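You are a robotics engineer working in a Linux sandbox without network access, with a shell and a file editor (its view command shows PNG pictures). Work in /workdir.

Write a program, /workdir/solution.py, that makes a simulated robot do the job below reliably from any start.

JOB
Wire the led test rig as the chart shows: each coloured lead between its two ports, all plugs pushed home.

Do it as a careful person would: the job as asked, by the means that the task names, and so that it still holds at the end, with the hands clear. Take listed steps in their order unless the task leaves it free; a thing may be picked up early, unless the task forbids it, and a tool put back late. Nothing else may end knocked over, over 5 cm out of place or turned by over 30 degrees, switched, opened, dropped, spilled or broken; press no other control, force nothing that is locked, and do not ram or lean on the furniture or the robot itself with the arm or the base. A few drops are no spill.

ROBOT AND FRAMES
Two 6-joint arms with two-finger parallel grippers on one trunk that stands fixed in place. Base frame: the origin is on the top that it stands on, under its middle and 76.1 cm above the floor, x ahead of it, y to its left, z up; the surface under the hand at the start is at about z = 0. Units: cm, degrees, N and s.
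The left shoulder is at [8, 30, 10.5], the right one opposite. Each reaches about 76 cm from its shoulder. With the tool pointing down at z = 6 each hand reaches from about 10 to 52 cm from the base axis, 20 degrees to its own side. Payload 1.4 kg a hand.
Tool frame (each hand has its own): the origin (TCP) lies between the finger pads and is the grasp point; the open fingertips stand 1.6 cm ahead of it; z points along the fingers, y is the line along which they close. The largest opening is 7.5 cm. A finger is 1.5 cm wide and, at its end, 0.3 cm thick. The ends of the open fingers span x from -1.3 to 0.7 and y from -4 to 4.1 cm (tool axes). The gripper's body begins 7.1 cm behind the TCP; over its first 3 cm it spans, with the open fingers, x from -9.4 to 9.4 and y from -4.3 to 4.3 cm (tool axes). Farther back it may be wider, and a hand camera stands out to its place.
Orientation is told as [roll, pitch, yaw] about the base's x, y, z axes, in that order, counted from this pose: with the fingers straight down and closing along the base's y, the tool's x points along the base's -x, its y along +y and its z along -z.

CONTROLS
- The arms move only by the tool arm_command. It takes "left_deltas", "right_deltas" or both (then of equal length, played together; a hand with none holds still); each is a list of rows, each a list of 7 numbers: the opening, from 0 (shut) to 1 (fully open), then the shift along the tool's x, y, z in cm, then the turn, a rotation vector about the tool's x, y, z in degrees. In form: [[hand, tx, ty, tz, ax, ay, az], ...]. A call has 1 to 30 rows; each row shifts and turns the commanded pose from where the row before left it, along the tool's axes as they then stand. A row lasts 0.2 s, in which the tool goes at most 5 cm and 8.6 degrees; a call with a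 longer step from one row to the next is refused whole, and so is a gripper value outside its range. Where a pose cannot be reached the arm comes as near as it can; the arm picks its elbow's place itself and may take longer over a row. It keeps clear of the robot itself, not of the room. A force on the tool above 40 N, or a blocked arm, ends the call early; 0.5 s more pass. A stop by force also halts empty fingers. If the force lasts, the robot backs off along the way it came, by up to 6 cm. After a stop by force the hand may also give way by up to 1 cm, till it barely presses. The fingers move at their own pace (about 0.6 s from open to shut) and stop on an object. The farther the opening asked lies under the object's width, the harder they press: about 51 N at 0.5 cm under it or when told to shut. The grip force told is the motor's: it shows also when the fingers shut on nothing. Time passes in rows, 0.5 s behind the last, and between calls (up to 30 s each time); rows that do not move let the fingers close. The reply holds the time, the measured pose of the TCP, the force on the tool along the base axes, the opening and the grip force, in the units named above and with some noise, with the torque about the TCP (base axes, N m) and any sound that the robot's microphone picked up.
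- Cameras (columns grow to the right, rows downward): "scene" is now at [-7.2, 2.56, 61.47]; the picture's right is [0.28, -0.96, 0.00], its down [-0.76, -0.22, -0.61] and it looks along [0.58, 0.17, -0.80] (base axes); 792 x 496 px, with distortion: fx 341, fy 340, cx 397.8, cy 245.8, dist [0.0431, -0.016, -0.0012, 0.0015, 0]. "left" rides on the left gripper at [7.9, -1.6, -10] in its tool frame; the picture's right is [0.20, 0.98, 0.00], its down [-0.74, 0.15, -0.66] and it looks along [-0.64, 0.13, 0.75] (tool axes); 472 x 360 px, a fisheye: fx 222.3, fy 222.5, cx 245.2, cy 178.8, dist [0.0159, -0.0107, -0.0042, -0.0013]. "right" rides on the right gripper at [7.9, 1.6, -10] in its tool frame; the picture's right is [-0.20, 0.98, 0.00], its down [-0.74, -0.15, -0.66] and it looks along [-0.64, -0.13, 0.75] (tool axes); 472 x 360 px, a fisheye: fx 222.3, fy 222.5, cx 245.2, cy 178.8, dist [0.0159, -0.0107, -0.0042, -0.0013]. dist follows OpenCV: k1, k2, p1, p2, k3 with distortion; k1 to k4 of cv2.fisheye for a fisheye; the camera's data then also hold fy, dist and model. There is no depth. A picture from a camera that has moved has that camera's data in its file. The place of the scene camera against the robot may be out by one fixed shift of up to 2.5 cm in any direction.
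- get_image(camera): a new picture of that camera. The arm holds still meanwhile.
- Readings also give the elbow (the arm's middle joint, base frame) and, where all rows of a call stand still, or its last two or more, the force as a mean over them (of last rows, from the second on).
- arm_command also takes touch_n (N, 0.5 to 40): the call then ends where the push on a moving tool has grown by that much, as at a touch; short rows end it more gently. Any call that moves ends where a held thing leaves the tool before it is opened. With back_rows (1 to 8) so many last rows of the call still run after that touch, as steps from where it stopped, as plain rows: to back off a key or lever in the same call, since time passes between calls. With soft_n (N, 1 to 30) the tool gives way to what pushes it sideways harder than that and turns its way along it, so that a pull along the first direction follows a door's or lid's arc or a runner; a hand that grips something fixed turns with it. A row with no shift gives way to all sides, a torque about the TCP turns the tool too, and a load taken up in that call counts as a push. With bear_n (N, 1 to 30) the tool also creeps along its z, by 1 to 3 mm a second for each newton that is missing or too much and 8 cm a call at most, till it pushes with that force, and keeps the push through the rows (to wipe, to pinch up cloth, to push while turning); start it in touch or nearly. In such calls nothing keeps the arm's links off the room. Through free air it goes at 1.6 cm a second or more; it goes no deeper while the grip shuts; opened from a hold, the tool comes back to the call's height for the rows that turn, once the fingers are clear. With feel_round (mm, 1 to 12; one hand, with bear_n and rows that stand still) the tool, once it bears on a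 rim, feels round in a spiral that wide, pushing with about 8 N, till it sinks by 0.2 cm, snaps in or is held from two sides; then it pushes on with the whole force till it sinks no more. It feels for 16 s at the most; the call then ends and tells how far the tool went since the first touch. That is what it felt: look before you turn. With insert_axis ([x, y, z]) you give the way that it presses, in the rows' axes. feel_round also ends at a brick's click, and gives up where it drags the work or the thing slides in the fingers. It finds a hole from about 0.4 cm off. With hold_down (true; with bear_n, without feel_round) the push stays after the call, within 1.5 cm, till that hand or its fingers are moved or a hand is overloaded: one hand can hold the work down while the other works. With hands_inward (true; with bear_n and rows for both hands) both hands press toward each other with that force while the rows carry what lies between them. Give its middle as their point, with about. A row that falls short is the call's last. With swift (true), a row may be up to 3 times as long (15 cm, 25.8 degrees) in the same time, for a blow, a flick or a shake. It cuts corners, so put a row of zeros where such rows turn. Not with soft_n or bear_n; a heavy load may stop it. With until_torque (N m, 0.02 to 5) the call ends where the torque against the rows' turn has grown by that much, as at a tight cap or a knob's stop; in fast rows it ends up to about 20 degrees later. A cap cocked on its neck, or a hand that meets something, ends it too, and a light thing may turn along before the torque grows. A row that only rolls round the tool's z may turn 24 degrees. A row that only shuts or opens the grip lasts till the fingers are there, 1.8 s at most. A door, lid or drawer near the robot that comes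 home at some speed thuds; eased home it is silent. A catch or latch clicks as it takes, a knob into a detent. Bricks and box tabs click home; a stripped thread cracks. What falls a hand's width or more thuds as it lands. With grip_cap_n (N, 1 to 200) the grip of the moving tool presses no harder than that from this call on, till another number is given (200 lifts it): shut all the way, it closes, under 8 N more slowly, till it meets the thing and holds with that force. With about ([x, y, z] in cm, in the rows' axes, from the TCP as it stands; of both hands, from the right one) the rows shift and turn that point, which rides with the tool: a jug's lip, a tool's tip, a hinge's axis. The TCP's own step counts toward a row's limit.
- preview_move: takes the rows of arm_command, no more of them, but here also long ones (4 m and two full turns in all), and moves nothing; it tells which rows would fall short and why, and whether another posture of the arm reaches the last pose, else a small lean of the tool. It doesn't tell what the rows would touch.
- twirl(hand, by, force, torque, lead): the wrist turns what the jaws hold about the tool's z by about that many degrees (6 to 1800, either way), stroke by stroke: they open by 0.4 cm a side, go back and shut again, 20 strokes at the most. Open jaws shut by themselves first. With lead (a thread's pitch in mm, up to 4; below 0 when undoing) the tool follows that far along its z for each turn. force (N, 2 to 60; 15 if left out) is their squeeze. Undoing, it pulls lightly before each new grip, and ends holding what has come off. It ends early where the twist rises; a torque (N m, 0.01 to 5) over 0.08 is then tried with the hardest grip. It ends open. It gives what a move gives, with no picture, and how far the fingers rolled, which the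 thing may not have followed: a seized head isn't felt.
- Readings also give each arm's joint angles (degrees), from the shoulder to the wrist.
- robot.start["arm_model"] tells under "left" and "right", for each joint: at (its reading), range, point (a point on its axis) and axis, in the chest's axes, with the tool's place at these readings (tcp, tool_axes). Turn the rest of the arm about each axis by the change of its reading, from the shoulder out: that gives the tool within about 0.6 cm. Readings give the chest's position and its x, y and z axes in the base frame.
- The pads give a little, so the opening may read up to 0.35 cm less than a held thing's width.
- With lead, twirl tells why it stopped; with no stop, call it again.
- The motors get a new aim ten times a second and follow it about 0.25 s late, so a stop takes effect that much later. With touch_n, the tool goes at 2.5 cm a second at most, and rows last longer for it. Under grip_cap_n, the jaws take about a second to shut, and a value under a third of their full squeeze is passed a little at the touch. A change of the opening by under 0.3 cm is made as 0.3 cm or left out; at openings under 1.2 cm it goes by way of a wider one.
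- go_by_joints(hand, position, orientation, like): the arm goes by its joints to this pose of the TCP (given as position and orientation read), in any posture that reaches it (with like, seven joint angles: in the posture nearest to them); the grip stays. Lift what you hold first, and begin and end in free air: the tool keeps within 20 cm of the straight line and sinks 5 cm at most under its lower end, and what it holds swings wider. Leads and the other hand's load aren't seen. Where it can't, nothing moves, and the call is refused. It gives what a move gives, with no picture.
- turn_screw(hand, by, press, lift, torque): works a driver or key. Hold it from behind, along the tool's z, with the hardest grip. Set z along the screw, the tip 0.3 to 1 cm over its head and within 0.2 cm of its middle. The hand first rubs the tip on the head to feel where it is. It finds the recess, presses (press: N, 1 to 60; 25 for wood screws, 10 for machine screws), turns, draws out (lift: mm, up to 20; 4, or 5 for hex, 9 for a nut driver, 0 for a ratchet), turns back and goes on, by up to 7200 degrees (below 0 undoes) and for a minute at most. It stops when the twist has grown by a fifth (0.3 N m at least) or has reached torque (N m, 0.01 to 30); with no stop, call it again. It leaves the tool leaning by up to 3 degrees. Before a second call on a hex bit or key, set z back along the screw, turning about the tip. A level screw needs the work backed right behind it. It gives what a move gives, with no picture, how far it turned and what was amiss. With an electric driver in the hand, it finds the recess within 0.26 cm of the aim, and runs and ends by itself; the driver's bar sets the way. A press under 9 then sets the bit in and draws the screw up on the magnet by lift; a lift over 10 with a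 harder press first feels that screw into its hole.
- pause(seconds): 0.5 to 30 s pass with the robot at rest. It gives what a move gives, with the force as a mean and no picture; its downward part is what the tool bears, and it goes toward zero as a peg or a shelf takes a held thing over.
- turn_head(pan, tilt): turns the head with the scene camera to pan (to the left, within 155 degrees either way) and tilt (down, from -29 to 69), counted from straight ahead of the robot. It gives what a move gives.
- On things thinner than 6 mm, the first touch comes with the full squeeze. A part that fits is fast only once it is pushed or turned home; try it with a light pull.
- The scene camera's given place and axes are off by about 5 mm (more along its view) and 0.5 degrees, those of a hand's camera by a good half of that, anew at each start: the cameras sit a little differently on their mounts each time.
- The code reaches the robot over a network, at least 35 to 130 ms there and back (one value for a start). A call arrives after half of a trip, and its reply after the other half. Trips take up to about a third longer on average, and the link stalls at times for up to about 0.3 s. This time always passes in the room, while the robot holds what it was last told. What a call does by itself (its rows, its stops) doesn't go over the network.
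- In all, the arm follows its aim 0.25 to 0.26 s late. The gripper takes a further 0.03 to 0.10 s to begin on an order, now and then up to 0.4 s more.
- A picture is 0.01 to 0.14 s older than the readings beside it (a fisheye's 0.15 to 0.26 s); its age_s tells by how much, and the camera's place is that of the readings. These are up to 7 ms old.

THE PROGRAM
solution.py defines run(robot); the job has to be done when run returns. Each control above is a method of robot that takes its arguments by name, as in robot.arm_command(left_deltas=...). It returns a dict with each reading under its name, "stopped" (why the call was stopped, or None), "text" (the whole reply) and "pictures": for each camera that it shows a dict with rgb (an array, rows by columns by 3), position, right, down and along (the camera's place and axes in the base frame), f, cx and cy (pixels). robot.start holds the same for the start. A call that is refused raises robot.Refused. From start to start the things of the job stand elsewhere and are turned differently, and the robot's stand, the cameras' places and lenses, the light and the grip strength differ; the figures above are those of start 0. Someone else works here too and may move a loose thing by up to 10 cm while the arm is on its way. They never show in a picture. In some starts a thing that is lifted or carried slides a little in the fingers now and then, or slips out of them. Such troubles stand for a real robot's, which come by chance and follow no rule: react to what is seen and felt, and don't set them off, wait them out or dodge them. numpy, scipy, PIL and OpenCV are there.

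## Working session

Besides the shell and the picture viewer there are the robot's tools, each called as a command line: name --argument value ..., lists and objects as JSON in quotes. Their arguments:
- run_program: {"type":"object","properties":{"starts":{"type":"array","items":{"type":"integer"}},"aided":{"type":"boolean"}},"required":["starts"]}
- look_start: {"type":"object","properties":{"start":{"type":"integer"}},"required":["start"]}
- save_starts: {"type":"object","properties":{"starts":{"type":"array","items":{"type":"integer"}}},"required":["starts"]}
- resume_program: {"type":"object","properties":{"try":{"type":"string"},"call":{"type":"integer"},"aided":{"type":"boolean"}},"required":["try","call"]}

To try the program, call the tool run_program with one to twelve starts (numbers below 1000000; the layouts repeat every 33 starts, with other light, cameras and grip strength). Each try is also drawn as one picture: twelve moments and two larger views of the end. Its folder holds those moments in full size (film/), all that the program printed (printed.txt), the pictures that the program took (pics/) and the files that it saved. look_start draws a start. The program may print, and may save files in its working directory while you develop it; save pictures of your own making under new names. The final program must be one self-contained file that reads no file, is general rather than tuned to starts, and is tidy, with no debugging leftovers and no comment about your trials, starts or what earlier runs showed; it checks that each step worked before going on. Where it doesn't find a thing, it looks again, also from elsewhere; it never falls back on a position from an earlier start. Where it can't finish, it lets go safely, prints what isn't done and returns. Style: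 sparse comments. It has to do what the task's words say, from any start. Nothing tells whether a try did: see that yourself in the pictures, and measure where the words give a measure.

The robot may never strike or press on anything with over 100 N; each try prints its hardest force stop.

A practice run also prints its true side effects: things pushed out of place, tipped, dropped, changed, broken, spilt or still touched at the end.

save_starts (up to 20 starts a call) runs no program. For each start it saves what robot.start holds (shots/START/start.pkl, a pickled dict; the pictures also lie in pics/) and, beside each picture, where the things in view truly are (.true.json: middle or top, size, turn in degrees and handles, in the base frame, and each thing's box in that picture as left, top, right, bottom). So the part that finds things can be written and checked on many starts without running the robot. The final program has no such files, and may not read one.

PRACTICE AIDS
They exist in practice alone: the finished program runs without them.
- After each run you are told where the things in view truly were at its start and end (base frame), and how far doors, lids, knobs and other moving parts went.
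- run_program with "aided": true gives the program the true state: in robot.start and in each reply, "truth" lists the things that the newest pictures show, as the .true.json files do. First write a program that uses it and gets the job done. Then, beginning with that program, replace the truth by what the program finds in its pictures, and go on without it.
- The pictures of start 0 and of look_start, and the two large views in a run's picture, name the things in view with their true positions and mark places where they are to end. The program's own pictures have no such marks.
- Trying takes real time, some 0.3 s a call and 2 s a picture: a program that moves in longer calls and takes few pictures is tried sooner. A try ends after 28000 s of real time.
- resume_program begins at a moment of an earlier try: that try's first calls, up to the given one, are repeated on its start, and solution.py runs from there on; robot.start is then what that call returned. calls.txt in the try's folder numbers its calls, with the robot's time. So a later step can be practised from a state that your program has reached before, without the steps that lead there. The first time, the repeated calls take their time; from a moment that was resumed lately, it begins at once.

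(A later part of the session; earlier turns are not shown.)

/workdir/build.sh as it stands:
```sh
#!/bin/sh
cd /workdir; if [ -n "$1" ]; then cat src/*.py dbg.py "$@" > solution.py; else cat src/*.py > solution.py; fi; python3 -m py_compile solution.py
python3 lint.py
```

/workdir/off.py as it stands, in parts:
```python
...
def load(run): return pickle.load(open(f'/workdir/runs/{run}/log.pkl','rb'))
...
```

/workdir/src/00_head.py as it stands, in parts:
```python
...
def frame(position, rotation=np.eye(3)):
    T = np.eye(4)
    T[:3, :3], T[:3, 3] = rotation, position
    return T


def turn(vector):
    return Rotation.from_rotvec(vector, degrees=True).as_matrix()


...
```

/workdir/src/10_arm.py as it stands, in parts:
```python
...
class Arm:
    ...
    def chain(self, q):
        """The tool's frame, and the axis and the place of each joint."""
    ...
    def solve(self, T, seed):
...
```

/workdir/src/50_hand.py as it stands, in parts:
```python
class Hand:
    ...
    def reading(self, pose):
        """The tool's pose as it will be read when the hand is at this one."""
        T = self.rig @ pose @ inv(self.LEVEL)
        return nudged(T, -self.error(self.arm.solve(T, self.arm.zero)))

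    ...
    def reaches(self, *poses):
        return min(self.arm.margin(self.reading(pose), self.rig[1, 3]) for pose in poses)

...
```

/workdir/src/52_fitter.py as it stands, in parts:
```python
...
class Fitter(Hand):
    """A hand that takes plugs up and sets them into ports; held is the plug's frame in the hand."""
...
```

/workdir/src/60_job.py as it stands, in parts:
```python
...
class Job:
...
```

```bash
cd /workdir; cat src/52* src/55*
```

```text
GRIP = np.array([1.05, 0, -1.08])
LOW = 2.0


def parked(arm, middle):
    """Out of the scene camera's way, yet clear of the wall beside a bench whose middle is at this y."""
    return tool_frame([27, max(arm.sign * 36.5, middle + 11 - BENCH_SIDE), 18], TILT)


def over(plug, height=0.0, skew=0):
    """The hand's pose for taking a plug or a piece of cable, so much higher and turned against it."""
    return frame(plug[:3] + [0, 0, height], turn([0, 0, plug[3] + skew])) @ frame(-GRIP)


def flip(skew):
    """Shutting fingers turn what they take into line with them, one way round or the other."""
    return 180 * (abs(skew) > 90)


def raised(pose, height):
    return frame([0, 0, height]) @ pose


class Fitter(Hand):
    """A hand that takes plugs up and sets them into ports; held is the plug's frame in the hand."""

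    FREE = np.array([0.3, 0.06, 0.1, 2.0, 1.5, 1.5])
    TOUCHING = np.array([0.08, 0.06, 0.08, 2.0, 1.5, 1.5])
    HOME = 1.4
    SNAG = 14
    held = frame(GRIP)

    def park(self):
        self.arm.opening = 0
        self.arm.move(parked(self.arm, self.rig[1, 3]))
        self.arm.sync()

    def leave(self):
        """Lets go, rises and parks."""
        if self.arm.opening < OPENING:
            self.arm.grip(OPENING)
        here = self.pose
        back = 1.5 * (here[0, 3] > -7)
        self.go(here @ frame([-back / 3, 0, 2.5]), raised(here, max(13.5 - here[2, 3], 3)) @ frame([-back, 0, 0]), pace=2)
        self.park()

    def within_reach(self, step):
        """As much of this step from where the hand stands as the arm has room for."""
        step = np.array(step)
        return next((share * step for share in (1, 0.6, 0.3) if self.reaches(self.pose @ frame(share * step)) > 0), 0 * step)

    def bear(self, point, force):
        """From now on this point of the hand presses with this force."""
        self.arm.load = self.arm.strain(apply(self.LEVEL, point), self.rig[:3, :3] @ force)

    def hover(self, thing, skew, entry):
        """A look at the thing from above the place where the fingers will come down."""
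        self.go(*(over(thing, height, skew) @ frame(entry) for height in (11, 6)))
        return View(self.look())

    def descend(self, thing, skew, entry):
        """Goes down at the entry and in under the hanging cables; shut fingers let none in between them."""
        low = over(thing, LOW, skew)
        self.go(*[low @ frame(entry + [0, 0, z]) for z in (4, -0.2) if entry.any()], low, pace=2)

    def sight_plug(self, colour, plug, skew, entry):
        """Brings the hand down over the plug and measures how it lies."""
        view = self.hover(plug, skew, entry)
        plug, clear = view.fit_plug(colour, plug, np.array([0.6, 0.6, 0, 6, 8]))
        note("pick", colour, 6, plug, clear, self.marks, skew, entry, cam=view.camera, plug=plug)
        if clear > 0.12:
            self.descend(flat(plug), skew, entry)
            view = View(self.look())
            plug, clear = view.fit_plug(colour, plug, np.array([0.15, 0.3, 0, 3, 4]))
            note("pick", colour, 2, plug, clear, self.marks, skew, cam=view.camera, plug=plug)
        return flat(plug) if clear > 0.12 else None

    def sight_cable(self, colour, piece, skew, entry):
        view = self.hover(piece, skew, entry)
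        piece, clear = view.fit_cable(colour, piece)
        note("cable", colour, piece, clear, self.marks, skew, entry, cam=view.camera)
        if clear < 0.1:
            return None
        self.descend(piece, skew, entry)
        return piece

    def straddle(self, plug, skew, height):
        """Opens the fingers just above the thing and lowers them on both sides of it."""
        above = over(plug, 1.5, skew)
        self.go(above, pace=2)
        self.arm.settle(self.reading(above), np.zeros(3), np.array([0.3, 0.12, 0.2, 3, 3, 2]), 2)
        self.arm.grip(OPENING)
        self.go(over(plug, height, skew), pace=0.7)

    def note_hold(self, plug, skew=0):
        """The fingers have set the plug's side and heading; its place along them and its rise are as it lay."""
        camera = self.look()
        held = inv(self.pose) @ plug_frame(plug)
        rise = np.degrees(np.arcsin((held[:3, :3] @ turn([0, 0, skew]))[2, 0]))
        self.held = frame(held[:3, 3] * [1, 0, 1], turn([0, -rise, 0]) @ turn([0, 0, flip(skew)]))
        note("shut", np.r_[self.held[:3, 3], rise], self.arm.width, self.arm.stopped, self.arm.force, cam=camera, mount=self.mount)

    def holds(self):
        return 1.0 < self.arm.width < 1.3

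    def take_plug(self, plug, skew):
        """The cable often props a plug up: it is pressed flat in a light grip before it is held fast."""
        self.straddle(plug, skew, 0.3)
        self.arm.grip(0, squeeze=3)
        note("light", self.arm.width, self.arm.squeeze, self.pose[2, 3])
        self.bear(GRIP, [0, 0, -9])
        self.go(over(plug, -0.1, skew), pace=0.15)
        note("flat", self.arm.width, self.arm.force, self.pose[2, 3])
        self.arm.grip(0)
        self.note_hold(plug, skew)
        self.arm.ease()
        return self.holds()

    def take_cable(self, piece, skew):
        self.straddle(piece, skew, -0.3)
        self.arm.grip(0)
        note("pinch", self.arm.width)
        return self.arm.width < 0.6

    def carry(self, *poses):
        """Stops where the lead catches on something."""
        self.go(*poses, pace=2.5, touch_n=self.SNAG)
        note("carry", self.arm.stopped, self.arm.width, self.arm.force)
        return not self.arm.stopped

    def put(self, low):
        return self.carry(raised(low, max(self.pose[2, 3] - low[2, 3], 1.2)), low)

    def at_port(self, port, depth, y=0.0, z=0.0):
        """The hand's pose with the pin's tip so deep in the port and so far off its middle."""
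        return frame(PORTS[port] + [depth - TIP, y, z]) @ inv(self.held)

    @property
    def tip(self):
        return apply(self.held, [TIP, 0, 0])

    def miss(self, port):
        return apply(self.pose, self.tip) - PORTS[port]

    def say(self, tag, port, **more):
        P = self.pose @ self.held
        note(tag, PORT_COLOUR[port], port, self.miss(port), turn_of(P[:3, :3]), "true", true_plug(PORT_COLOUR[port], apply(self.rig, P[:3, 3])), "F", self.arm.force, self.marks, **more)

    def aim(self, port, start):
        self.look(port)
        self.go(self.at_port(port, *start), pace=1)
        for _ in range(2):
            self.say("aim", port, cam=self.look(port), mount=self.mount)
            if np.all(np.abs(self.miss(port) - start) < [0.4, 0.12, 0.2]):
                break
            self.arm.settle(self.reading(self.at_port(port, *start)), apply(self.LEVEL, self.tip), self.FREE, 2)

    def feel(self, port, aside, span):
        """Sets the pin lightly on the ring above the hole and strokes down; tells whether it caught in the hole."""
        arm = self.arm
        self.aim(port, (-0.8, aside, span))
        self.go(self.at_port(port, 0.3, aside, span), pace=0.3)
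        lag, caught = arm.lag.copy(), False
        self.bear(self.tip, [3, 0, 0])
        arm.play([arm.q + arm.lead(0)] * 2)
        self.say("touch", port, cam=self.look(port), mount=self.mount)
        touch = now = self.miss(port)
        for _ in range(3):
            if now[2] < span - 0.35 or abs(now[1] - aside) > 0.25:
                arm.trim(self.reading(self.at_port(port, now[0], aside, span)), apply(self.LEVEL, self.tip), self.TOUCHING)
                now = self.miss(port)
                self.say("raise", port)
        for z in np.arange(span - 0.1, -span - 0.35, -0.2):
            arm.trim(self.reading(self.at_port(port, now[0], aside, z)), apply(self.LEVEL, self.tip), self.TOUCHING)
            now = self.miss(port)
            self.say("stroke%.2f" % z, port)
            caught = z < 0 and (now[0] > touch[0] + 0.2 or now[2] > z + 0.3)
            if caught:
                break
        arm.lag, arm.load = lag, np.zeros(6)
        note("felt", caught)
        return caught

    def push(self, port, least):
        """Pushes along the port's axis till the plug snaps home, unless it goes less far than least.

        A plug that sits askew in the fingers jams, so it is then rocked about its tip."""
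        arm, sounds, start = self.arm, self.arm.robot.sounds, self.miss(port)
        snaps, strain = sounds.count("snap"), arm.strain(apply(self.LEVEL, self.tip), self.rig[:3, 0])
        level = self.at_port(port, self.HOME, *start[1:])
        lead = arm.aims([self.reading(level)], 3)[-1] - arm.solve(self.reading(level), arm.q)
        for force, rise in ((6, 0), (12, 0), (16, 0), (16, 4), (16, 8), (16, -4), (16, -8), (24, -4), (24, 0), (24, 5), (30, 0)):
            rest = lead + arm.solve(self.reading(level @ frame(self.tip, turn([0, -rise, 0])) @ frame(-self.tip)), arm.q)
            most = max(f for f in range(force + 1) if np.linalg.norm(gap(arm.pose, arm.forward(rest + f * strain)[0])[:3]) < 17.5)
            arm.play([rest + most * strain] * 2)
            self.say("push%d/%d" % (force, rise), port)
            went, home = self.miss(port) - start, sounds.count("snap") > snaps
            note("lead", arm.stopped, most, home)
            inside = np.abs(went[1:]).max() < 1.2 and (force != 12 or went[0] > least)
            if home or not inside:
                break
        arm.ease()
        self.say("eased", port)
        return home, home or inside

    def insert(self, port):
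        """Tells whether the plug is home, and whether it is in the port at all."""
        for aside, span in ((0, 0.35), (0, 0.55), (0.2, 0.75), (-0.2, 0.75)):
            if self.feel(port, aside, span) and self.holds():
                home, inside = self.push(port, 0.4)
                if inside:
                    return home, inside
            self.go(frame([-1.5, 0, 0]) @ self.pose, self.at_port(port, -1.8), pace=1)
            if not self.holds():
                break
        return False, False

    def press(self, port):
        """Takes hold of a plug that sits in its port and pushes it; tells whether it snapped home."""
        plug = seated(port) + [-0.4, 0, -0.15, 0, 3]
        self.go(over(plug, 8), over(plug, 3))
        self.look()
        self.straddle(plug, 0, -0.2)
        self.arm.grip(0)
        self.note_hold(plug)
        return self.holds() and self.push(port, -1)[0]


def course(first, second):
    """Where a lead between these plugs comes to lie, seen from above."""
    plugs = np.array([first, second])
    a, d = along_plug(plugs, [-2.3])[:, 0, :2]
    b, c = [a, d] - plug_axis(plugs)[:, :2] * np.sqrt(max(CABLE ** 2 - (a - d) @ (a - d), 1)) / 1.65
    t = np.linspace(0, 1, 30)[:, None]
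    return np.vstack([first[:2], (1 - t) ** 3 * a + 3 * t * (1 - t) * ((1 - t) * b + t * c) + t ** 3 * d, second[:2]])


def cover(curve, plug, width=2.0):
    """How likely a cable along the curve is to be in the way of fingers that take the plug."""
    return np.exp(-cdist(curve, along_plug(plug[None], [-1.5, -0.5, 0.5])[0, :, :2], "sqeuclidean").min() / width ** 2)


def landing(first, second, port):
    """Where the second plug of a lead is drawn to when the first is put into this port, and how likely it is to tangle."""
    side = np.sign(second[1] - first[1])
    away, ahead, heading = side * (first[1] - PORT_Y[port]), -FRONT - first[0], side * second[3]
    x, aside, turned = [[-1.2, -0.48, -0.62, -0.09], [0.6, -0.28, 0.13, 0.03], [-15, 4.7, 4, 0.65]] @ np.r_[1, min(away, 7), ahead, heading]
    y = PORT_Y[port] + side * min(side * (second[1] - PORT_Y[port]) + aside, 18)
    return np.array([min(x, -TIP), y, BODY, side * np.clip(turned, -40, 90), 0]), np.clip((-away - 2.5) / 2.5, 0, 1.5)


def plan(loose, wired, reachable):
    """The colour, plug and port to begin with, in the order of the loose leads that buries the fewest plugs."""
    hanging = {colour: course(*map(seated, ports)) for colour, ports in CHART.items()}
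    lying = {colour: course(*ends) for colour, ends in loose.items()}
    ways = {colour: [] for colour in loose}
    for colour, ends in loose.items():
        for (first, second), (port, last) in itertools.product(itertools.permutations(ends), itertools.permutations(CHART[colour])):
            drawn, tangle = landing(first, second, port)
            crossed = (second[1] - first[1]) * (PORT_Y[last] - PORT_Y[port]) < 0
            own = (tangle + cover(course(seated(port), drawn)[:12], drawn) + 0.3 * crossed + 0.2 * (drawn[3] / 60) ** 2
                   + 0.5 * (not reachable(first, port)) + 0.4 * (not reachable(drawn, last)))
            hook = abs(PORT_Y[last] - PORT_Y[port]) / 60
            after = {other: 0.7 * (cover(curve, first) + cover(curve, drawn)) + hook * (cdist(curve, lying[colour]).min() < 1)
                     for other, curve in hanging.items()}
            before = {other: cover(curve, first, 1.5) + 0.4 * cover(curve, drawn) for other, curve in lying.items() if other != colour}
            ways[colour].append((own, after, before, first, port))

    @functools.lru_cache(None)
    def best(done):
        return min(((own + sum(after[other] for other in done) + sum(before[other] for other in set(before) - done)
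                     + best(done | {colour})[0], (colour, first, port))
                    for colour in loose if colour not in done for own, after, before, first, port in ways[colour]),
                   key=lambda way: way[0], default=(0, None))
    note("plan", best(frozenset(wired))[0])
    return best(frozenset(wired))[1]


class LooseEnd:
    """A plug on the table, its cable as far as that shows, and what lies and hangs round them."""

    FOOT = np.array(list(itertools.product(np.linspace(-1.2, 0.2, 5), np.linspace(-1.15, 1.15, 7), [-0.2])))
    SHAFT = np.array(list(itertools.product(np.linspace(-3.2, 0.6, 9), (-0.5, 0, 0.5), [0])))

    def __init__(self, view, colour, plug, filled):
        self.view, self.colour, self.plug, self.filled = view, colour, plug, filled
        self.path = view.trace(colour, plug)
        self.anchors = [along_plug(seated(port)[None], [BACK])[0, 0] for port in CHART[colour] if port in filled]
        loose = {PORT_COLOUR[port] for port in PORT_COLOUR if port not in filled} - {colour if self.anchors else None}
        self.lying = view.things(loose, (colour, self.path))
        self.hanging = view.things({PORT_COLOUR[port] for port in filled}, (colour, self.path))

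    def overhead(self, points):
        """How clearly a cable from a port shows over each of these places, and how high it hangs there."""
        x, y = points[:, 0], points[:, 1]
        z = np.clip(4.9 + 0.25 * x, 0.3, PORT_Z)
        shown = np.max([self.view.camera.sample(np.c_[x, y, z * share], self.hanging) for share in (0.85, 1.1)], 0)
        behind = (np.abs(y[:, None] - PORT_Y[list(self.filled)]) < 0.6).any(1) & (x > -6)
        return np.minimum(np.maximum(shown, behind), 0.6), z

    def crowd(self, piece, skew=0):
        """How clearly something else shows on the table where the fingers would stand."""
        foot = apply(plug_frame(piece + [0, 0, 0, skew, 0]), self.FOOT)
        shown, z = self.overhead(foot)
        return min(max(self.view.camera.sample(foot, self.lying).max(), (shown * (z < 2)).max()), 0.6)

    def entry(self, hand, piece, skew):
        """The cost and the place, in the hand's axes, at which the fingers can come down past the hanging cables."""
        best = (0.6, np.zeros(3))
        for back, aside in itertools.product((0, 1.5, 3, 5), (0, 1, -1, 2, -2, 3, -3)):
            cost, offset = 0.025 * back + 0.05 * abs(aside), np.array([-back, aside, 0])
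            if cost < best[0]:
                shown, z = self.overhead(apply(plug_frame(piece + [0, 0, 0, skew, 0]), self.SHAFT + offset))
                cost += (shown * (z >= 2)).max()
                low = over(piece, LOW, skew) @ frame(offset)
                if cost < best[0] and clearance(low, self.filled) > 0.3 and hand.reaches(low) > 0:
                    best = (cost, offset)
        return best

    def grasps(self):
        """Each way to take the plug or its cable: its cost, the length of lead ahead of it, the piece and the skew."""
        for i, piece in enumerate(self.path[:13 if self.anchors else None]):
            faint = 0 if i == 0 else max(0.25 - self.view.ridge(self.colour, piece[None])[0], 0)
            for skew in (0, 20, -20, 180, 160, -160) if i == 0 else (0, 25, -25, 45, -45, 180, 145, -145) * (i > 2):
                askew = abs(abs(skew) - flip(skew)) / 150 + flip(skew) / 400
                yield 2 * self.crowd(piece, skew) + 3 * faint + 0.03 * i + askew, i * STEP, piece, skew

    def spring(self, spot):
        """How far a plug laid here would spring away: a lead with one end in a port rests with the other splayed beside it."""
        if not self.anchors:
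            return abs(spot[3]) / 100 + max(spot[0] + 8, 0) / 4
        aside, back = spot[1] - self.anchors[0][1], -3.5 - spot[0]
        crossed = aside * (self.plug[1] - self.anchors[0][1]) < -2 * abs(aside)
        return max(4.5 + 0.7 * back - abs(aside), 0) / 6 + abs(np.sign(aside) * min(7 * back, 60) - spot[3]) / 200 + 0.5 * crossed

    def spots(self, piece, length):
        """Each place to draw the plug to by this piece of its lead: its cost, the plug there and the piece there."""
        chord = unit(self.plug[:3] - piece[:3]) if length else plug_axis(piece)
        headings = (0, 35, -35, 85, -85) if length < 4 else piece[3:4]
        for x, y, heading in itertools.product(np.arange(-12, 8, 1.5), range(-10, 11), headings):
            move = np.array([x, y, 0.0])
            there, ahead = np.r_[piece[:3] + move, heading, 0], move @ chord
            aside = move - ahead * chord
            if length < 4:
                spot = np.r_[there[:3] + length * plug_axis(there), heading, 0]
            else:
                spot = self.plug + np.r_[ahead * chord + aside * np.exp(-length / 10), 0, 0]
            slack = min([CABLE - length - np.linalg.norm(there[:3] - anchor) for anchor in self.anchors], default=CABLE)
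            if -21 < spot[0] < -5 and np.linalg.norm(spot[:2] - self.plug[:2]) > 2.5 and slack > 2:
                crossing = self.overhead(np.linspace(piece[:3], there[:3], 20))[0].max()
                roof = self.overhead(apply(plug_frame(spot), self.SHAFT))[0].max()
                effort = 0.02 * abs(ahead) + 0.015 * (1 + length / 4) * (np.linalg.norm(aside) + 2 * max(ahead, 0))
                yield 2 * self.crowd(spot) + 0.6 * (crossing + roof) + effort + self.spring(spot), spot, there
```

```bash
cd /workdir; cat src/60*; cat dbg.py e11.py steps.py lint.py t30.py
```

```text
class Lost(Exception):
    """The rig can't be made out."""


class Job:
    CLEAR, FAINT, CROWDED = 0.8, 0.4, 0.4
    TRIES, PRESSES = 18, 8

    def __init__(self, robot):
        self.robot, self.face = Link(robot), Face()
        self.arms, self.hands = [Arm(self.robot, side) for side in ("left", "right")], []
        self.filled, self.home, self.tried, self.doubtful = set(), set(), set(), []
        self.tries, self.fetches, self.presses = (collections.Counter() for _ in range(3))
        self.failed, self.tugged, self.unseen = [], [], []
        self.pops, self.last_port = 0, 0

    def picture(self):
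        return Camera(self.robot.get_image(camera="scene")["pictures"]["scene"])

    def locate(self):
        """The rig's frame and the scene camera's pose in it."""
        for pan, tilt in ((0, 50), (12, 45), (-12, 45), (0, 58)):
            self.robot.turn_head(pan=pan, tilt=tilt)
            camera = self.picture()
            rig, clear = find_rig(camera)
            if clear > 3:
                camera = camera.at(inv(rig) @ camera.T)
                return rig, self.face.align(camera, camera.T, np.array([1.5, 1.5, 1.5, 0.4, 0.4, 0.4]))[0].T
        raise Lost("the row of ports was not found")

    def survey_view(self, hand, y):
        """A picture of the boxes from about this place along them, with its true pose."""
        spread = np.array([1.5, 1.2, 1.2, 3.5, 3, 3])
        for x, aside in ((-8, 0), (-10, 2), (-7, -2)):
            hand.go(frame([x, y + aside, 12.5], turn([0, -20, 0])))
            guess = hand.snap()
            camera, _, marks = self.face.align(search_ports(guess, spread), guess.T, spread, reaches=(0.6, 0.4, 0.3))
            note("survey", y, marks)
            if marks >= 5:
                return camera, hand.arm.q
        raise Lost(f"the {hand.arm.side} hand's camera did not find the ports")

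    def survey(self):
        for arm in self.arms:
            arm.move(tool_frame([39, arm.sign * 29.5, 16], 8), tool_frame([34, arm.sign * 30, 18], 20), parked(arm, 11))
            arm.sync()
        rig, self.eye = self.locate()
        self.hands, cameras = [Fitter(arm, rig, self.face, self.filled) for arm in self.arms], []
        for hand in self.hands:
            views = [self.survey_view(hand, hand.arm.sign * y) for y in (8, 25)]
            hand.seat([camera for camera, _ in views])
            for camera, q in views:
                hand.correct(camera, q)
                cameras.append(camera)
            hand.park()
        self.face.learn(cameras)

    @staticmethod
    def near(places, colour, point):
        return sum(other == colour and np.linalg.norm(place[:2] - point[:2]) < 1.5 for other, place in places)

    def free(self, colour):
        return sorted(set(CHART[colour]) - self.filled)

    def candidates(self, view, colour):
        """What may be this lead's loose plugs, each with how clearly it shows, the clearest first."""
        anchors = PORTS[[port for port in CHART[colour] if port in self.filled]]
        found = [(clear - 0.25 * self.near(self.unseen, colour, plug), plug) for plug, clear in view.find_plugs(colour)
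                 if not any(hand.hides(view.eye, plug[:3]) for hand in self.hands) and np.all(cdist(anchors, plug[None, :3]) < CABLE + 4)]
        found.sort(key=lambda f: -f[0])
        note("loose", colour, *[np.r_[p[[0, 1, 3]], c] for c, p in found[:3]], cam=view.camera)
        return found[:len(self.free(colour))]

    def search(self, colour, found):
        """Looks for a plug of this lead with a hand's camera, from along the row of boxes, first where one may lie."""
        likely = found[0][1][1] if found and found[0][0] > self.FAINT else PORT_Y[list(CHART[colour])].mean()
        for y in np.clip(likely + np.array([0, 12, -12, 24, -24]), -36, 36)[:3 if self.tries[colour] < 6 else None]:
            pose = frame([-11, y, 13], turn([0, 15, 0]))
            hand = max(self.hands, key=lambda hand: hand.reaches(pose))
            hand.go(pose)
            view = View(hand.look())
            hand.park()
            found = found + [(clear, plug) for clear, plug in self.candidates(view, colour) if abs(plug[1] - y) < 12]
            clear, plug = max(found, key=lambda f: f[0], default=(0, None))
            note("search", colour, y, clear)
            if clear > self.CLEAR:
                break
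        return plug if clear > self.FAINT else None

    def choose(self, view):
        """The next lead's colour, with the plug to take and its port; a lead is finished before another is begun."""
        left = [colour for colour in CHART if self.free(colour) and self.tries[colour] < self.TRIES]
        if not left:
            return None
        turns = min(self.tries[colour] // 6 for colour in left)
        found = {colour: self.candidates(view, colour) for colour in left if self.tries[colour] // 6 == turns}
        ends = {colour: [plug for clear, plug in found[colour] if clear > self.CLEAR] for colour in found}
        begun = [colour for colour in ends if len(self.free(colour)) == 1]
        whole = {colour: plugs for colour, plugs in ends.items() if len(plugs) == 2}
        if whole and not begun:
            return plan(whole, [colour for colour in CHART if not self.free(colour)], self.reachable)
        colour = (begun or list(ends))[0]
        plug = ends[colour][0] if ends[colour] else self.search(colour, found[colour])
        return colour, plug, min(self.free(colour), key=lambda port: 0 if plug is None else abs(PORT_Y[port] - plug[1]))

    def hand_for(self, low, *goals):
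        """The hand that best reaches down to this pose and on to the goals, if there is room for it."""
        if clearance(low, self.filled) < 0.3:
            return None
        ease = [hand.reaches(low, raised(low, 10), *goals) for hand in self.hands]
        return self.hands[int(np.argmax(ease))] if max(ease) > 3 else None

    def reachable(self, plug, port):
        return self.hand_for(over(plug), over(seated(port))) is not None

    def spot_for(self, hand, end, piece, length, skew, port):
        """The cost and the hand's pose at the best place to which it can draw the plug, best one with the port in reach."""
        best = (np.inf, None)
        for cost, spot, there in sorted(end.spots(piece, length), key=lambda spot: spot[0]):
            if cost >= best[0]:
                break
            low = over(there, 0, flip(skew))
            if clearance(low, self.filled) > 0.3 and hand.reaches(low) > 3:
                best = min(best, (cost + 0.5 * (not self.reachable(spot, port)), low), key=lambda way: way[0])
        return best

    def way_to_fetch(self, end, port):
        grasps = [(cost + 0.6 * self.near(self.tugged, end.colour, piece), length, piece, skew) for cost, length, piece, skew in end.grasps()]
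        best, tried = (np.inf, None), set()
        for cost, length, piece, skew in sorted(grasps, key=lambda grasp: grasp[0]):
            hand = cost < best[0] and (length, flip(skew)) not in tried and self.hand_for(over(piece, 0, skew))
            if hand:
                tried.add((length, flip(skew)))
                more, low = self.spot_for(hand, end, piece, length, skew, port)
                best = min(best, (cost + end.entry(hand, piece, skew)[0] + more, (hand, piece, length, skew, low)), key=lambda way: way[0])
        note("cost", best[0])
        return best[1]

    def way_to_wire(self, end, port):
        """The cost of taking the plug as it lies, with the hand and the skew for that."""
        hands = {skew: self.hand_for(over(end.plug, 0, skew), over(seated(port))) for skew in (0, 20, -20)}
        cost, hand, skew = min(((end.crowd(end.plug, skew) + 0.3 * end.entry(hand, end.plug, skew)[0] + abs(skew) / 200, hand, skew)
                                for skew, hand in hands.items() if hand), key=lambda way: way[0], default=(np.inf, None, 0))
        return cost + 0.25 * self.near(self.failed, end.colour, end.plug), hand, skew

    def fetch(self, end, hand, piece, length, skew, low):
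        """Draws a plug into the open, by its body or by a free piece of its cable."""
        note("tug", end.colour, end.plug, apply(low, GRIP), length, skew, end.crowd(end.plug), path=end.path)
        self.tugged.append((end.colour, piece))
        self.fetches[end.colour] += 1
        seen = (hand.sight_cable if length else hand.sight_plug)(end.colour, piece, skew, end.entry(hand, piece, skew)[1])
        if seen is None:
            self.unseen.append((end.colour, end.plug))
        elif (hand.take_cable if length else hand.take_plug)(seen, skew):
            if hand.carry(raised(hand.pose, 1) @ frame(hand.within_reach([-1.5 if abs(skew) < 90 else 0, 0, 0]))):
                hand.put(low)
        hand.leave()

    def wire(self, end, hand, skew, port):
        """Takes the plug up, out the way that the fingers came in, and sets it into the port."""
        note("wire", end.colour, end.plug, end.crowd(end.plug, skew), port)
        self.failed.append((end.colour, end.plug))
        self.fetches[end.colour], entry = 0, end.entry(hand, end.plug, skew)[1]
        plug = hand.sight_plug(end.colour, end.plug, skew, entry)
        if plug is None:
            self.unseen.append((end.colour, end.plug))
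        elif hand.take_plug(plug, skew):
            ahead = end.crowd(np.r_[along_plug(plug[None], [2])[0, 0], plug[3:]]) > self.CROWDED
            out = hand.within_reach(entry - [3.5 if ahead else 2.3, 0, 0])
            way = [hand.pose @ frame(step) for step in (out * [0.5, 0.5, 0] + [0, 0, 0.4], out + [0, 0, 1.3], out + [0, 0, 6.5])]
            if hand.carry(*way, hand.at_port(port, -2, z=3.5), hand.at_port(port, -2, z=0.3)):
                home, inside = hand.insert(port)
                self.record(port, home, inside)
                self.tried.add(port)
                if not inside:
                    self.lay_down(hand, end.view, port)
            elif hand.holds():
                hand.go(raised(hand.pose, way[-1][2, 3] - hand.pose[2, 3]), *way[::-1], pace=2)
        hand.leave()

    def lay_down(self, hand, view, port):
        """Backs away from the port with the plug and lays it on a free place near it."""
        if hand.holds():
            hand.go(frame([-4.5, 0, 0]) @ hand.pose, pace=1)
            plug = flat(seated(port)) - [6, 0, 0, 0, 0]
            low = self.spot_for(hand, LooseEnd(view, PORT_COLOUR[port], plug, self.filled), plug, 0, 0, port)[1]
            hand.put(over(plug) if low is None else low)

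    def record(self, port, home, inside):
        for ports, member in ((self.home, home), (self.filled, inside)):
            (ports.add if member else ports.discard)(port)
        if home:
            for places in (self.failed, self.tugged, self.unseen):
                places[:] = [place for place in places if place[0] != PORT_COLOUR[port]]

    def press(self, view, port):
        """Pushes a plug home with a new grip; one that still won't go is drawn out again."""
        note("press", PORT_COLOUR[port], port)
        hand, was_home = max(self.hands, key=lambda hand: hand.reaches(over(seated(port)))), port in self.home
        self.presses[port] += 1
        home, inside = hand.press(port), hand.holds()
        if was_home and (home or not inside):
            self.pops += 1
        stuck = inside and not (home or was_home) and self.presses[port] % 2 == 0
        self.record(port, inside and (home or was_home), inside and not stuck)
        if stuck:
            self.tried.add(port)
            self.lay_down(hand, view, port)
        hand.leave()

    def suspect(self, view):
        """A port whose plug isn't known to be home: it hasn't snapped in, it doesn't show, or a plug was heard popping out."""
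        shown = [view.shows(PORT_COLOUR[port], along_plug(seated(port)[None], [-0.8, -0.3, 0.2])).mean() for port in range(len(PORTS))]
        note("shown", np.array(shown), sorted(self.filled), cam=view.camera)
        self.filled.update(port for port in self.tried if shown[port] > 0.55)
        self.tried.clear()
        pops = self.robot.sounds.count("pop")
        if pops <= self.pops:
            self.doubtful = []
        elif not self.doubtful:
            self.doubtful = sorted(self.home, key=lambda port: (shown[port] > 0.48, abs(port - self.last_port)))
        if len(self.doubtful) == 1:
            self.pops = pops
        if self.doubtful:
            return self.doubtful.pop(0)
        hidden = [port for port in self.home if shown[port] < 0.3 and self.presses[port] < 2]
        return min(hidden + [port for port in self.filled - self.home if self.presses[port] < self.PRESSES], default=None)

    def step(self):
        """Looks at the table and does the next thing; tells whether there was any."""
        view = View(self.picture().at(self.eye))
        port = self.suspect(view)
        if port is not None:
            self.press(view, port)
            return True
        choice = self.choose(view)
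        if choice is None:
            return False
        colour, plug, port = choice
        self.tries[colour] += 1 if plug is not None else 3
        if plug is not None:
            end, self.last_port = LooseEnd(view, colour, plug, self.filled), port
            cost, hand, skew = self.way_to_wire(end, port)
            way = None if hand and (cost < self.CROWDED or self.fetches[colour] >= 2) else self.way_to_fetch(end, port)
            if way:
                self.fetch(end, *way)
            elif hand:
                self.wire(end, hand, skew, port)
        return True

    def work(self):
        for _ in range(4):
            try:
                while self.step():
                    note("filled", len(self.filled), self.robot.sounds.count("pop"))
                return
            except self.robot.Refused as refusal:
                print("A move was refused:", refusal)
                for hand in self.hands:
                    hand.leave()


def run(robot):
    job = Job(robot)
    try:
        job.survey()
        job.work()
    except (Lost, robot.Refused) as trouble:
        print("Stopped:", trouble)
        for arm in job.arms:
            arm.grip(OPENING)
    for port in sorted(set(PORT_COLOUR) - job.home):
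        print(f"Not done: the {PORT_COLOUR[port]} lead is not home in port {port + 1} from the left.")
    if len(job.home) == len(PORTS):
        print("All plugs are home.")
import pickle, time
np.set_printoptions(precision=2, suppress=True, linewidth=200)
class Spy:
    def __init__(s, robot): s.r=robot; s.start=robot.start; s.Refused=robot.Refused; s.log=[]; s.n=0; s.last=dict(robot.start); s.tag=''
    def __getattr__(s, name):
        f=getattr(s.r,name)
        def g(**kw):
            r=f(**kw); s.n+=1; s.last.update(r)
            if 'pictures' in r: pass
            s.log.append(dict(n=s.n,name=name,kw=kw,tag=s.tag,r={k:v for k,v in r.items() if k!='text' or r.get('stopped')}))
            return r
        return g
    def save(s): pickle.dump((s.start,s.log),open('log.pkl','wb'))
SPY=[None]
def fmt(v): return np.array2string(np.asarray(v),precision=2,suppress_small=True,max_line_width=300) if isinstance(v,(np.ndarray,np.floating,float)) else str(v)
def note(*a,**k):
    s=SPY[0]; open('notes.txt','a').write(f"{s.n} t{s.last['t']:.0f} "+' '.join(map(fmt,a))+'\n')
    if 'cam' in k: k['cam']=k['cam'].T
    s.log[-1].setdefault('notes',[]).append(a); s.log[-1].setdefault('more',{}).update(k)
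def true_plug(colour,near):
    P=[t for t in SPY[0].last.get('truth',[]) if t['name']==colour+' test plug']
    if not P: return None
    t=min(P,key=lambda t:np.linalg.norm(np.array(t['centre'])-near)); return np.r_[t['centre'],t['yaw']+90,t.get('tilt',0)]
def true_near(hand,plug):
    P=[t for t in SPY[0].last.get('truth',[]) if 'plug' in t['name']]
    return P
_run,_step=run,Job.step
def step(self):
    self.n=getattr(self,'n',0)+1
    if self.n>STEPS: self.picture(); return False
    return _step(self)
Job.step=step
def run(robot):
    robot=Spy(robot); SPY[0]=robot; t=time.process_time()
    global print
    out=[]; import builtins; p=builtins.print; print=lambda *a: out.append(' '.join(map(str,a)))
    try: _run(robot)
    finally: robot.save(); p(len([o for o in out if o.startswith('Not')]),'missing',[o for o in out if not o.startswith('Not')],'cpu %.0f'%(time.process_time()-t))
STEPS=45
import ast,builtins,symtable,re
src=open('/workdir/solution.py').read(); top=symtable.symtable(src,'s','exec')
known={s.get_name() for s in top.get_symbols() if s.is_assigned() or s.is_imported() or s.is_namespace()}|set(dir(builtins))
def walk(t):
    for s in t.get_symbols():
        if s.is_global() and s.is_referenced() and s.get_name() not in known: print('undefined',s.get_name(),'in',t.get_name())
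    for c in t.get_children(): walk(c)
walk(top)
tree=ast.parse(src); have={n.name for n in ast.walk(tree) if isinstance(n,ast.FunctionDef)}|{n.attr for n in ast.walk(tree) if isinstance(n,ast.Attribute) and isinstance(n.ctx,ast.Store)}|{n.id for n in ast.walk(tree) if isinstance(n,ast.Name) and isinstance(n.ctx,ast.Store)}
for n in ast.walk(tree):
    if isinstance(n,ast.Attribute) and isinstance(n.value,ast.Name) and n.value.id in('self','hand','arm','job','camera') and n.attr not in have: print('no attr',n.attr,n.lineno)
used={n.id for n in ast.walk(tree) if isinstance(n,ast.Name) and isinstance(n.ctx,ast.Load)}|{n.attr for n in ast.walk(tree) if isinstance(n,ast.Attribute) and isinstance(n.ctx,ast.Load)}
print('unused:',sorted(k for k in (known-set(dir(builtins)))|{n.name for n in ast.walk(tree) if isinstance(n,ast.FunctionDef)} if k not in used and not k.startswith('__')))
from off import *
import off; off.note=lambda *a,**k: None
class R:
    def __init__(s,S): s.start=S; s.Refused=Exception
cache=pickle.load(open('v/lay.pkl','rb'))
for s in range(33):
    S=pickle.load(open(f'shots/{s}/start.pkl','rb')); J=Job(R(S)); rig,F=cache[s]; J.hands=[Fitter(a,rig,J.face,J.filled) for a in J.arms]; o=''
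    for h in J.hands:
        if h.arm.margin(parked(h.arm,rig[1,3]),rig[1,3])<0: o+=' PARK'+h.arm.side
        for y in (8,25):
            if h.reaches(frame([-8,h.arm.sign*y,12.5],turn([0,-20,0])))<0: o+=f' SURVEY{h.arm.sign*y}'
    for p in range(14):
        if max(h.reaches(over(seated(p)),frame([-5,0,0])@over(seated(p))) for h in J.hands)<3: o+=f' PORT{p}'
    for y in (-36,-24,0,24,36):
        if max(h.reaches(frame([-11,y,13],turn([0,15,0]))) for h in J.hands)<0: o+=f' SEARCH{y}'
    for col in CHART:
        ok=[any(J.hand_for(over(p,0,k),over(seated(q))) for k in (0,20,-20) for q in CHART[col]) for p,c in F[col][:2]]
        if not all(ok): o+=f" {col}{[int(k) for k in ok]}{[apply(rig,p[:3])[:2].round().tolist()+[round(p[3])] for (p,c),k in zip(F[col],ok) if not k]}"
    if o: print(s,'%.0f'%rig[1,3],o)
```

```bash
cd /workdir; cat off.py; cat > t31.py <<'E'
from off import *
import off; off.note=lambda *a,**k: None
class R:
    def __init__(s,S): s.start=S; s.Refused=Exception
cache=pickle.load(open('v/lay.pkl','rb'))
for s in (2,6,23,32,18,0):
    S=pickle.load(open(f'shots/{s}/start.pkl','rb')); J=Job(R(S)); rig,F=cache[s]; J.hands=[Fitter(a,rig,J.face,J.filled) for a in J.arms]
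    h=J.hands[1]; print(s,rig[:3,3].round(1))
    for x,y,t,hd in ((-8,-25,-20,0),(-8,-23,-20,0),(-8,-21,-20,0),(-6,-25,-20,0),(-8,-25,-15,0),(-8,-25,-20,-10),(-8,-25,-20,10),(-8,-27,-20,0),(-10,-23,-20,0),(-7,-27,-20,0),(-8,-8,-20,0),(-10,-6,-20,0),(-7,-10,-20,0)):
        P=frame([x,y,12.5],turn([0,0,hd])@turn([0,t,0])); T=h.reading(P); q=h.arm.solve(T,h.arm.zero); r,_,(foot,_,elbow,*wrist)=h.arm.chain(q)
        print('  ',x,y,t,hd,'%.0f'%h.reaches(P),'elbow',elbow.round(1),'wrist',wrist[0].round(1),'cam',(T@h.arm.mount)[:3,3].round(1), 'room %.1f'%(52+1.2*elbow[1]-0.2*wrist[0][1]-rig[1,3]-5.5))
E
./build.sh; python3 t31.py
```

```text
import glob,pickle,types,sys
src=''.join(open(f).read() for f in sorted(glob.glob('/workdir/src/*.py')))
exec(compile(src,'sol','exec'))
np.set_printoptions(precision=2, suppress=True, linewidth=200)
def load(run): return pickle.load(open(f'/workdir/runs/{run}/log.pkl','rb'))
def shots(L,side=None,tag=None): return [(e,Camera(p)) for e in L if e['name']=='get_image' for k,p in e['r']['pictures'].items() if (side in(None,k)) and (tag is None or e['tag'].startswith(tag))]
def save(n,im):
    im=np.clip(im,0,255).astype(np.uint8); cv2.imwrite('/workdir/v/'+n+'.png',np.ascontiguousarray(im[...,::-1]) if im.ndim==3 else im)
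def sheet(ims,n):
    ims=list(ims); ims+=[ims[0]*0]*(-len(ims)%n); return np.vstack([np.hstack(ims[i:i+n]) for i in range(0,len(ims),n)])
def crop(rgb,u,v,r=70,s=3): return cv2.resize(cv2.getRectSubPix(np.clip(rgb,0,255).astype(np.uint8),(2*r,2*r),(float(u),float(v))),None,fx=s,fy=s,interpolation=cv2.INTER_CUBIC)
SP=np.array([1.5,1.2,1.2,3,3,3])
def survey(L,its=2):
    rig,_=find_rig(shots(L,'scene')[0][1]); F=Face()
    pri=[c.at(inv(rig)@c.T) for e,c in shots(L,None,'survey')]
    cams=[F.align(search_ports(c,SP),c.T,SP,reaches=(.6,.4,.3))[0] for c in pri]
    return rig,F,pri,cams
def tplugs(truth): return [(t['name'].split()[0],np.r_[t['centre'],t.get('yaw_deg',t.get('yaw',0))+90,0]) for t in truth if 'plug' in t['name']]
def draw(im,cam,plug,s=1,off=(0,0),col=(255,0,255)):
    P,_=outline(cam.T[:3,3],plug[None])
    for u in cam.pixels(P[0]): cv2.circle(im,tuple(int(v) for v in ((u-off+.5)*s-.5).round()),1,col,-1)
def plugcrop(cam,plug,r=35,s=4,extra=()):
    u=cam.pixels(plug[:3]).round(); im=crop(cam.rgb,u[0]-.5,u[1]-.5,r,s)
    for p in extra: draw(im,cam,p,s,u-r,(0,255,255))
    draw(im,cam,plug,s,u-r); return im[::-1,::-1] if cam.fisheye else im
def data():
    D=pickle.load(open('/workdir/v/D.pkl','rb'))
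    for d in D:
        c=Camera.__new__(Camera); c.__dict__=d['cam']; c.rgb=c.rgb.astype(np.float32); d['cam']=c
    return D
def truth_near(d,p):
    """true plug (rig z, rise) nearest to rig point p"""
    P=apply(d['read']@inv(d['cam'].T),p)
    t=min(d['truth'],key=lambda t:np.linalg.norm(np.array(t['centre'])[:2]-P[:2]))
    if np.linalg.norm(np.array(t['centre'])[:2]-P[:2])>3.5: return None
    return np.r_[t['centre'],t['yaw']+90,t.get('tilt',90)-90]
undefined note in sight_plug
undefined note in sight_cable
undefined note in note_hold
undefined note in take_plug
undefined note in take_cable
undefined note in carry
undefined note in say
undefined true_plug in say
undefined note in feel
undefined note in push
undefined note in plan
undefined note in survey_view
undefined note in candidates
undefined note in search
undefined note in way_to_fetch
undefined note in fetch
undefined note in wire
undefined note in press
undefined note in suspect
undefined note in work
unused: ['run']
2 [42.8  9.8  0. ]
   -8 -25 -20 0 -90 elbow [ -0.1 -35.4  34.9] wrist [ 18.2 -19.1  29.1] cam [ 22.2 -13.5  10.6] room -2.0
   -8 -23 -20 0 -90 elbow [  1.4 -34.6  35.5] wrist [ 18.6 -17.3  29.3] cam [ 22.2 -11.5  10.6] room -1.4
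   -8 -21 -20 0 -90 elbow [  2.8 -33.6  36. ] wrist [ 18.9 -15.4  29.5] cam [22.2 -9.5 10.6] room -0.6
   -6 -25 -20 0 -90 elbow [  0.9 -34.1  35.5] wrist [ 19.9 -18.9  29. ] cam [ 24.2 -13.5  10.6] room -0.4
   -8 -25 -15 0 -90 elbow [  0.5 -34.6  35.3] wrist [ 19.5 -18.7  30.6] cam [ 22.1 -13.5  11.7] room -1.1
   -8 -25 -20 -10 -90 elbow [  1.8 -34.2  35.7] wrist [ 19.1 -16.8  29.9] cam [ 22.7 -11.3  10.6] room -1.0
   -8 -25 -20 10 -90 elbow [ -1.8 -35.9  34.1] wrist [ 17.8 -21.1  28.6] cam [ 22.1 -15.7  10.6] room -2.1
   -8 -27 -20 0 -90 elbow [ -1.7 -35.9  34.2] wrist [ 17.9 -20.8  29. ] cam [ 22.2 -15.5  10.6] room -2.2
   -10 -23 -20 0 -90 elbow [  0.8 -36.   35. ] wrist [ 17.  -17.4  29.5] cam [ 20.2 -11.5  10.6] room -3.0
   -7 -27 -20 0 -90 elbow [ -1.2 -35.2  34.6] wrist [ 18.7 -20.7  28.9] cam [ 23.2 -15.5  10.6] room -1.4
   -8 -8 -20 0 38 elbow [  9.1 -24.   36.5] wrist [20.5 -2.3 30.4] cam [22.2  3.5 10.6] room 8.4
   -10 -6 -20 0 35 elbow [  9.2 -22.6  36.2] wrist [18.9 -0.  30.7] cam [20.2  5.5 10.6] room 9.6
   -7 -10 -20 0 40 elbow [  8.7 -25.4  36.7] wrist [21.1 -4.4 30.2] cam [23.2  1.5 10.6] room 7.1
6 [43.4  8.6  0. ]
   -8 -25 -20 0 -90 elbow [ -0.7 -35.3  34.7] wrist [ 18.5 -20.1  29. ] cam [ 22.9 -14.7  10.7] room -0.5
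   -8 -23 -20 0 -90 elbow [  0.8 -34.8  35.3] wrist [ 18.9 -18.3  29.2] cam [ 22.9 -12.7  10.7] room -0.1
   -8 -21 -20 0 40 elbow [  2.2 -33.9  35.8] wrist [ 19.2 -16.5  29.3] cam [ 22.9 -10.7  10.7] room 0.5
   -6 -25 -20 0 37 elbow [  0.4 -34.   35.4] wrist [ 20.3 -19.9  28.9] cam [ 24.9 -14.7  10.7] room 1.1
   -8 -25 -15 0 39 elbow [ -0.1 -34.5  35.1] wrist [ 19.8 -19.7  30.5] cam [ 22.8 -14.7  11.8] room 0.4
   -8 -25 -20 -10 39 elbow [  1.2 -34.4  35.5] wrist [ 19.4 -17.9  29.7] cam [ 23.3 -12.6  10.7] room 0.2
   -8 -25 -20 10 -90 elbow [ -2.4 -35.5  34. ] wrist [ 18.2 -22.   28.6] cam [ 22.8 -16.9  10.7] room -0.4
   -8 -27 -20 0 -90 elbow [ -2.3 -35.6  34. ] wrist [ 18.2 -21.8  28.9] cam [ 22.9 -16.7  10.7] room -0.5
   -10 -23 -20 0 -90 elbow [  0.  -36.1  34.7] wrist [ 17.2 -18.5  29.3] cam [ 20.9 -12.7  10.7] room -1.8
   -7 -27 -20 0 33 elbow [ -1.7 -34.9  34.5] wrist [ 19.  -21.7  28.8] cam [ 23.9 -16.7  10.7] room 0.4
   -8 -8 -20 0 39 elbow [  8.9 -24.9  36.6] wrist [20.9 -3.6 30.3] cam [22.9  2.3 10.7] room 8.8
   -10 -6 -20 0 36 elbow [  9.  -23.6  36.4] wrist [19.4 -1.4 30.6] cam [20.9  4.3 10.7] room 9.8
   -7 -10 -20 0 41 elbow [  8.5 -26.2  36.8] wrist [21.5 -5.7 30. ] cam [23.9  0.3 10.7] room 7.6
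23 [40.   7.6  0. ]
   -8 -25 -20 0 -90 elbow [ -2.8 -38.3  32.8] wrist [ 15.4 -21.2  29.2] cam [ 19.2 -15.7  10.6] room -2.8
   -8 -23 -20 0 -90 elbow [ -1.  -37.6  33.8] wrist [ 15.8 -19.3  29.5] cam [ 19.2 -13.7  10.6] room -2.4
   -8 -21 -20 0 -90 elbow [  0.6 -36.6  34.7] wrist [ 16.2 -17.4  29.7] cam [ 19.2 -11.7  10.6] room -1.6
   -6 -25 -20 0 -90 elbow [ -2.2 -36.7  33.7] wrist [ 17.  -21.   29.1] cam [ 21.2 -15.7  10.6] room -0.9
   -8 -25 -15 0 -90 elbow [ -2.3 -37.2  33.5] wrist [ 16.6 -20.8  30.7] cam [ 19.1 -15.7  11.7] room -1.6
   -8 -25 -20 -10 -90 elbow [ -0.5 -37.1  34.2] wrist [ 16.4 -18.8  30.1] cam [ 19.7 -13.5  10.6] room -1.8
   -8 -25 -20 10 -90 elbow [ -4.9 -38.5  31.6] wrist [ 14.9 -23.1  28.7] cam [ 19.1 -17.9  10.6] room -2.7
   -8 -27 -20 0 -90 elbow [ -4.7 -38.5  31.8] wrist [ 14.9 -22.9  29. ] cam [ 19.2 -17.7  10.6] room -2.8
   -10 -23 -20 0 -90 elbow [ -1.1 -39.1  33.2] wrist [ 14.3 -19.4  29.7] cam [ 17.2 -13.7  10.6] room -4.1
   -7 -27 -20 0 -90 elbow [ -4.3 -37.7  32.3] wrist [ 15.7 -22.8  29. ] cam [ 20.2 -17.7  10.6] room -1.7
   -8 -8 -20 0 36 elbow [  7.7 -26.3  36.8] wrist [17.9 -4.1 30.7] cam [19.4  1.3 10.6] room 8.1
   -10 -6 -20 0 33 elbow [  7.9 -24.8  36.7] wrist [16.4 -1.7 31. ] cam [17.4  3.3 10.6] room 9.5
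   -7 -10 -20 0 38 elbow [  7.1 -27.8  36.9] wrist [18.6 -6.3 30.4] cam [20.3 -0.7 10.6] room 6.7
32 [43.8  9.6  0. ]
   -8 -25 -20 0 -90 elbow [  0.2 -34.9  35.1] wrist [ 18.9 -19.   29.1] cam [ 23.1 -13.5  10.7] room -1.2
   -8 -23 -20 0 -90 elbow [  1.7 -34.1  35.7] wrist [ 19.3 -17.2  29.3] cam [ 23.1 -11.5  10.7] room -0.6
   -8 -21 -20 0 42 elbow [  3.1 -33.2  36.1] wrist [ 19.6 -15.3  29.4] cam [23.1 -9.5 10.7] room 0.2
   -6 -25 -20 0 38 elbow [  1.3 -33.6  35.7] wrist [ 20.6 -18.9  29. ] cam [ 25.1 -13.5  10.7] room 0.4
   -8 -25 -15 0 -90 elbow [  0.9 -34.1  35.5] wrist [ 20.2 -18.7  30.6] cam [ 22.9 -13.5  11.8] room -0.3
   -8 -25 -20 -10 -90 elbow [  2.1 -33.7  35.9] wrist [ 19.8 -16.7  29.8] cam [ 23.6 -11.4  10.7] room -0.2
   -8 -25 -20 10 -90 elbow [ -1.4 -35.3  34.5] wrist [ 18.5 -21.   28.6] cam [ 22.9 -15.7  10.7] room -1.3
   -8 -27 -20 0 -90 elbow [ -1.3 -35.4  34.5] wrist [ 18.5 -20.8  29. ] cam [ 23.  -15.5  10.7] room -1.4
   -10 -23 -20 0 -90 elbow [  1.  -35.4  35.2] wrist [ 17.6 -17.3  29.5] cam [ 21.1 -11.5  10.7] room -2.2
   -7 -27 -20 0 -90 elbow [ -0.7 -34.7  34.9] wrist [ 19.4 -20.7  28.9] cam [ 24.  -15.5  10.7] room -0.6
   -8 -8 -20 0 38 elbow [  9.4 -23.8  36.4] wrist [21.3 -2.3 30.3] cam [23.2  3.5 10.7] room 8.8
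   -10 -6 -20 0 36 elbow [  9.5 -22.5  36.2] wrist [19.8 -0.1 30.7] cam [21.2  5.5 10.7] room 10.0
   -7 -10 -20 0 40 elbow [  9.  -25.1  36.6] wrist [21.9 -4.4 30.1] cam [24.2  1.5 10.7] room 7.6
18 [42.6  3.   0. ]
   -8 -25 -20 0 28 elbow [ -5.6 -35.9  32.2] wrist [ 16.6 -24.6  28.7] cam [ 21.8 -20.2  10.6] room 5.4
   -8 -23 -20 0 30 elbow [ -4.  -36.3  33. ] wrist [ 17.  -23.1  28.8] cam [ 21.8 -18.2  10.6] room 4.5
   -8 -21 -20 0 32 elbow [ -2.4 -36.3  33.8] wrist [ 17.4 -21.4  29. ] cam [ 21.8 -16.2  10.6] room 4.2
   -6 -25 -20 0 31 elbow [ -4.1 -34.5  33.4] wrist [ 18.5 -24.4  28.6] cam [ 23.8 -20.2  10.6] room 6.9
   -8 -25 -15 0 33 elbow [ -4.7 -35.   33. ] wrist [ 18.  -24.3  30.2] cam [ 21.7 -20.2  11.7] room 6.3
   -8 -25 -20 -10 32 elbow [ -3.6 -36.   33.3] wrist [ 17.5 -22.8  29.2] cam [ 22.3 -18.   10.6] room 4.8
   -8 -25 -20 10 27 elbow [ -7.1 -34.9  31.5] wrist [ 16.4 -26.2  28.4] cam [ 21.7 -22.4  10.6] room 6.9
   -8 -27 -20 0 27 elbow [ -7.1 -35.   31.5] wrist [ 16.3 -26.1  28.5] cam [ 21.8 -22.2  10.6] room 6.7
   -10 -23 -20 0 29 elbow [ -5.  -37.9  31.8] wrist [ 15.3 -23.3  28.9] cam [ 19.8 -18.2  10.6] room 2.6
   -7 -27 -20 0 28 elbow [ -6.2 -34.4  32.2] wrist [ 17.2 -26.   28.5] cam [ 22.8 -22.2  10.6] room 7.4
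   -8 -8 -20 0 41 elbow [  6.4 -29.4  36.9] wrist [19.6 -9.  30. ] cam [21.9 -3.2 10.6] room 10.0
   -10 -6 -20 0 38 elbow [  6.8 -28.4  36.9] wrist [18.2 -6.9 30.4] cam [20.  -1.2 10.6] room 10.8
   -7 -10 -20 0 44 elbow [  5.6 -30.5  36.8] wrist [ 20.1 -11.1  29.8] cam [22.9 -5.2 10.6] room 9.1
0 [44.6  8.2  0. ]
   -8 -25 -20 0 35 elbow [ -0.4 -34.7  34.9] wrist [ 19.3 -20.2  28.9] cam [ 23.9 -15.   10.7] room 0.7
   -8 -23 -20 0 38 elbow [  1.1 -34.2  35.5] wrist [ 19.7 -18.4  29.1] cam [ 23.9 -13.   10.7] room 1.0
   -8 -21 -20 0 41 elbow [  2.4 -33.4  36. ] wrist [ 20.  -16.6  29.3] cam [ 23.9 -11.   10.7] room 1.6
   -6 -25 -20 0 38 elbow [  0.8 -33.4  35.6] wrist [ 21.1 -20.   28.8] cam [ 25.9 -15.   10.7] room 2.2
   -8 -25 -15 0 40 elbow [  0.3 -33.9  35.3] wrist [ 20.7 -19.8  30.5] cam [ 23.8 -15.   11.8] room 1.6
   -8 -25 -20 -10 40 elbow [  1.5 -33.8  35.7] wrist [ 20.2 -18.   29.6] cam [ 24.4 -12.8  10.7] room 1.3
   -8 -25 -20 10 33 elbow [ -1.9 -34.9  34.3] wrist [ 19.  -22.   28.5] cam [ 23.8 -17.2  10.7] room 0.9
   -8 -27 -20 0 33 elbow [ -1.9 -34.9  34.3] wrist [ 19.  -21.9  28.8] cam [ 23.9 -17.   10.7] room 0.8
   -10 -23 -20 0 -90 elbow [  0.2 -35.5  34.9] wrist [ 18.  -18.6  29.3] cam [ 21.9 -13.   10.7] room -0.6
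   -7 -27 -20 0 34 elbow [ -1.2 -34.3  34.8] wrist [ 19.9 -21.8  28.8] cam [ 24.9 -17.   10.7] room 1.5
   -8 -8 -20 0 40 elbow [  9.2 -24.7  36.6] wrist [21.8 -3.8 30.2] cam [24.   2.  10.7] room 9.4
   -10 -6 -20 0 37 elbow [  9.3 -23.5  36.4] wrist [20.3 -1.6 30.5] cam [22.   4.  10.7] room 10.4
   -7 -10 -20 0 42 elbow [  8.7 -26.   36.7] wrist [22.4 -5.9 30. ] cam [25.   0.  10.7] room 8.3
```

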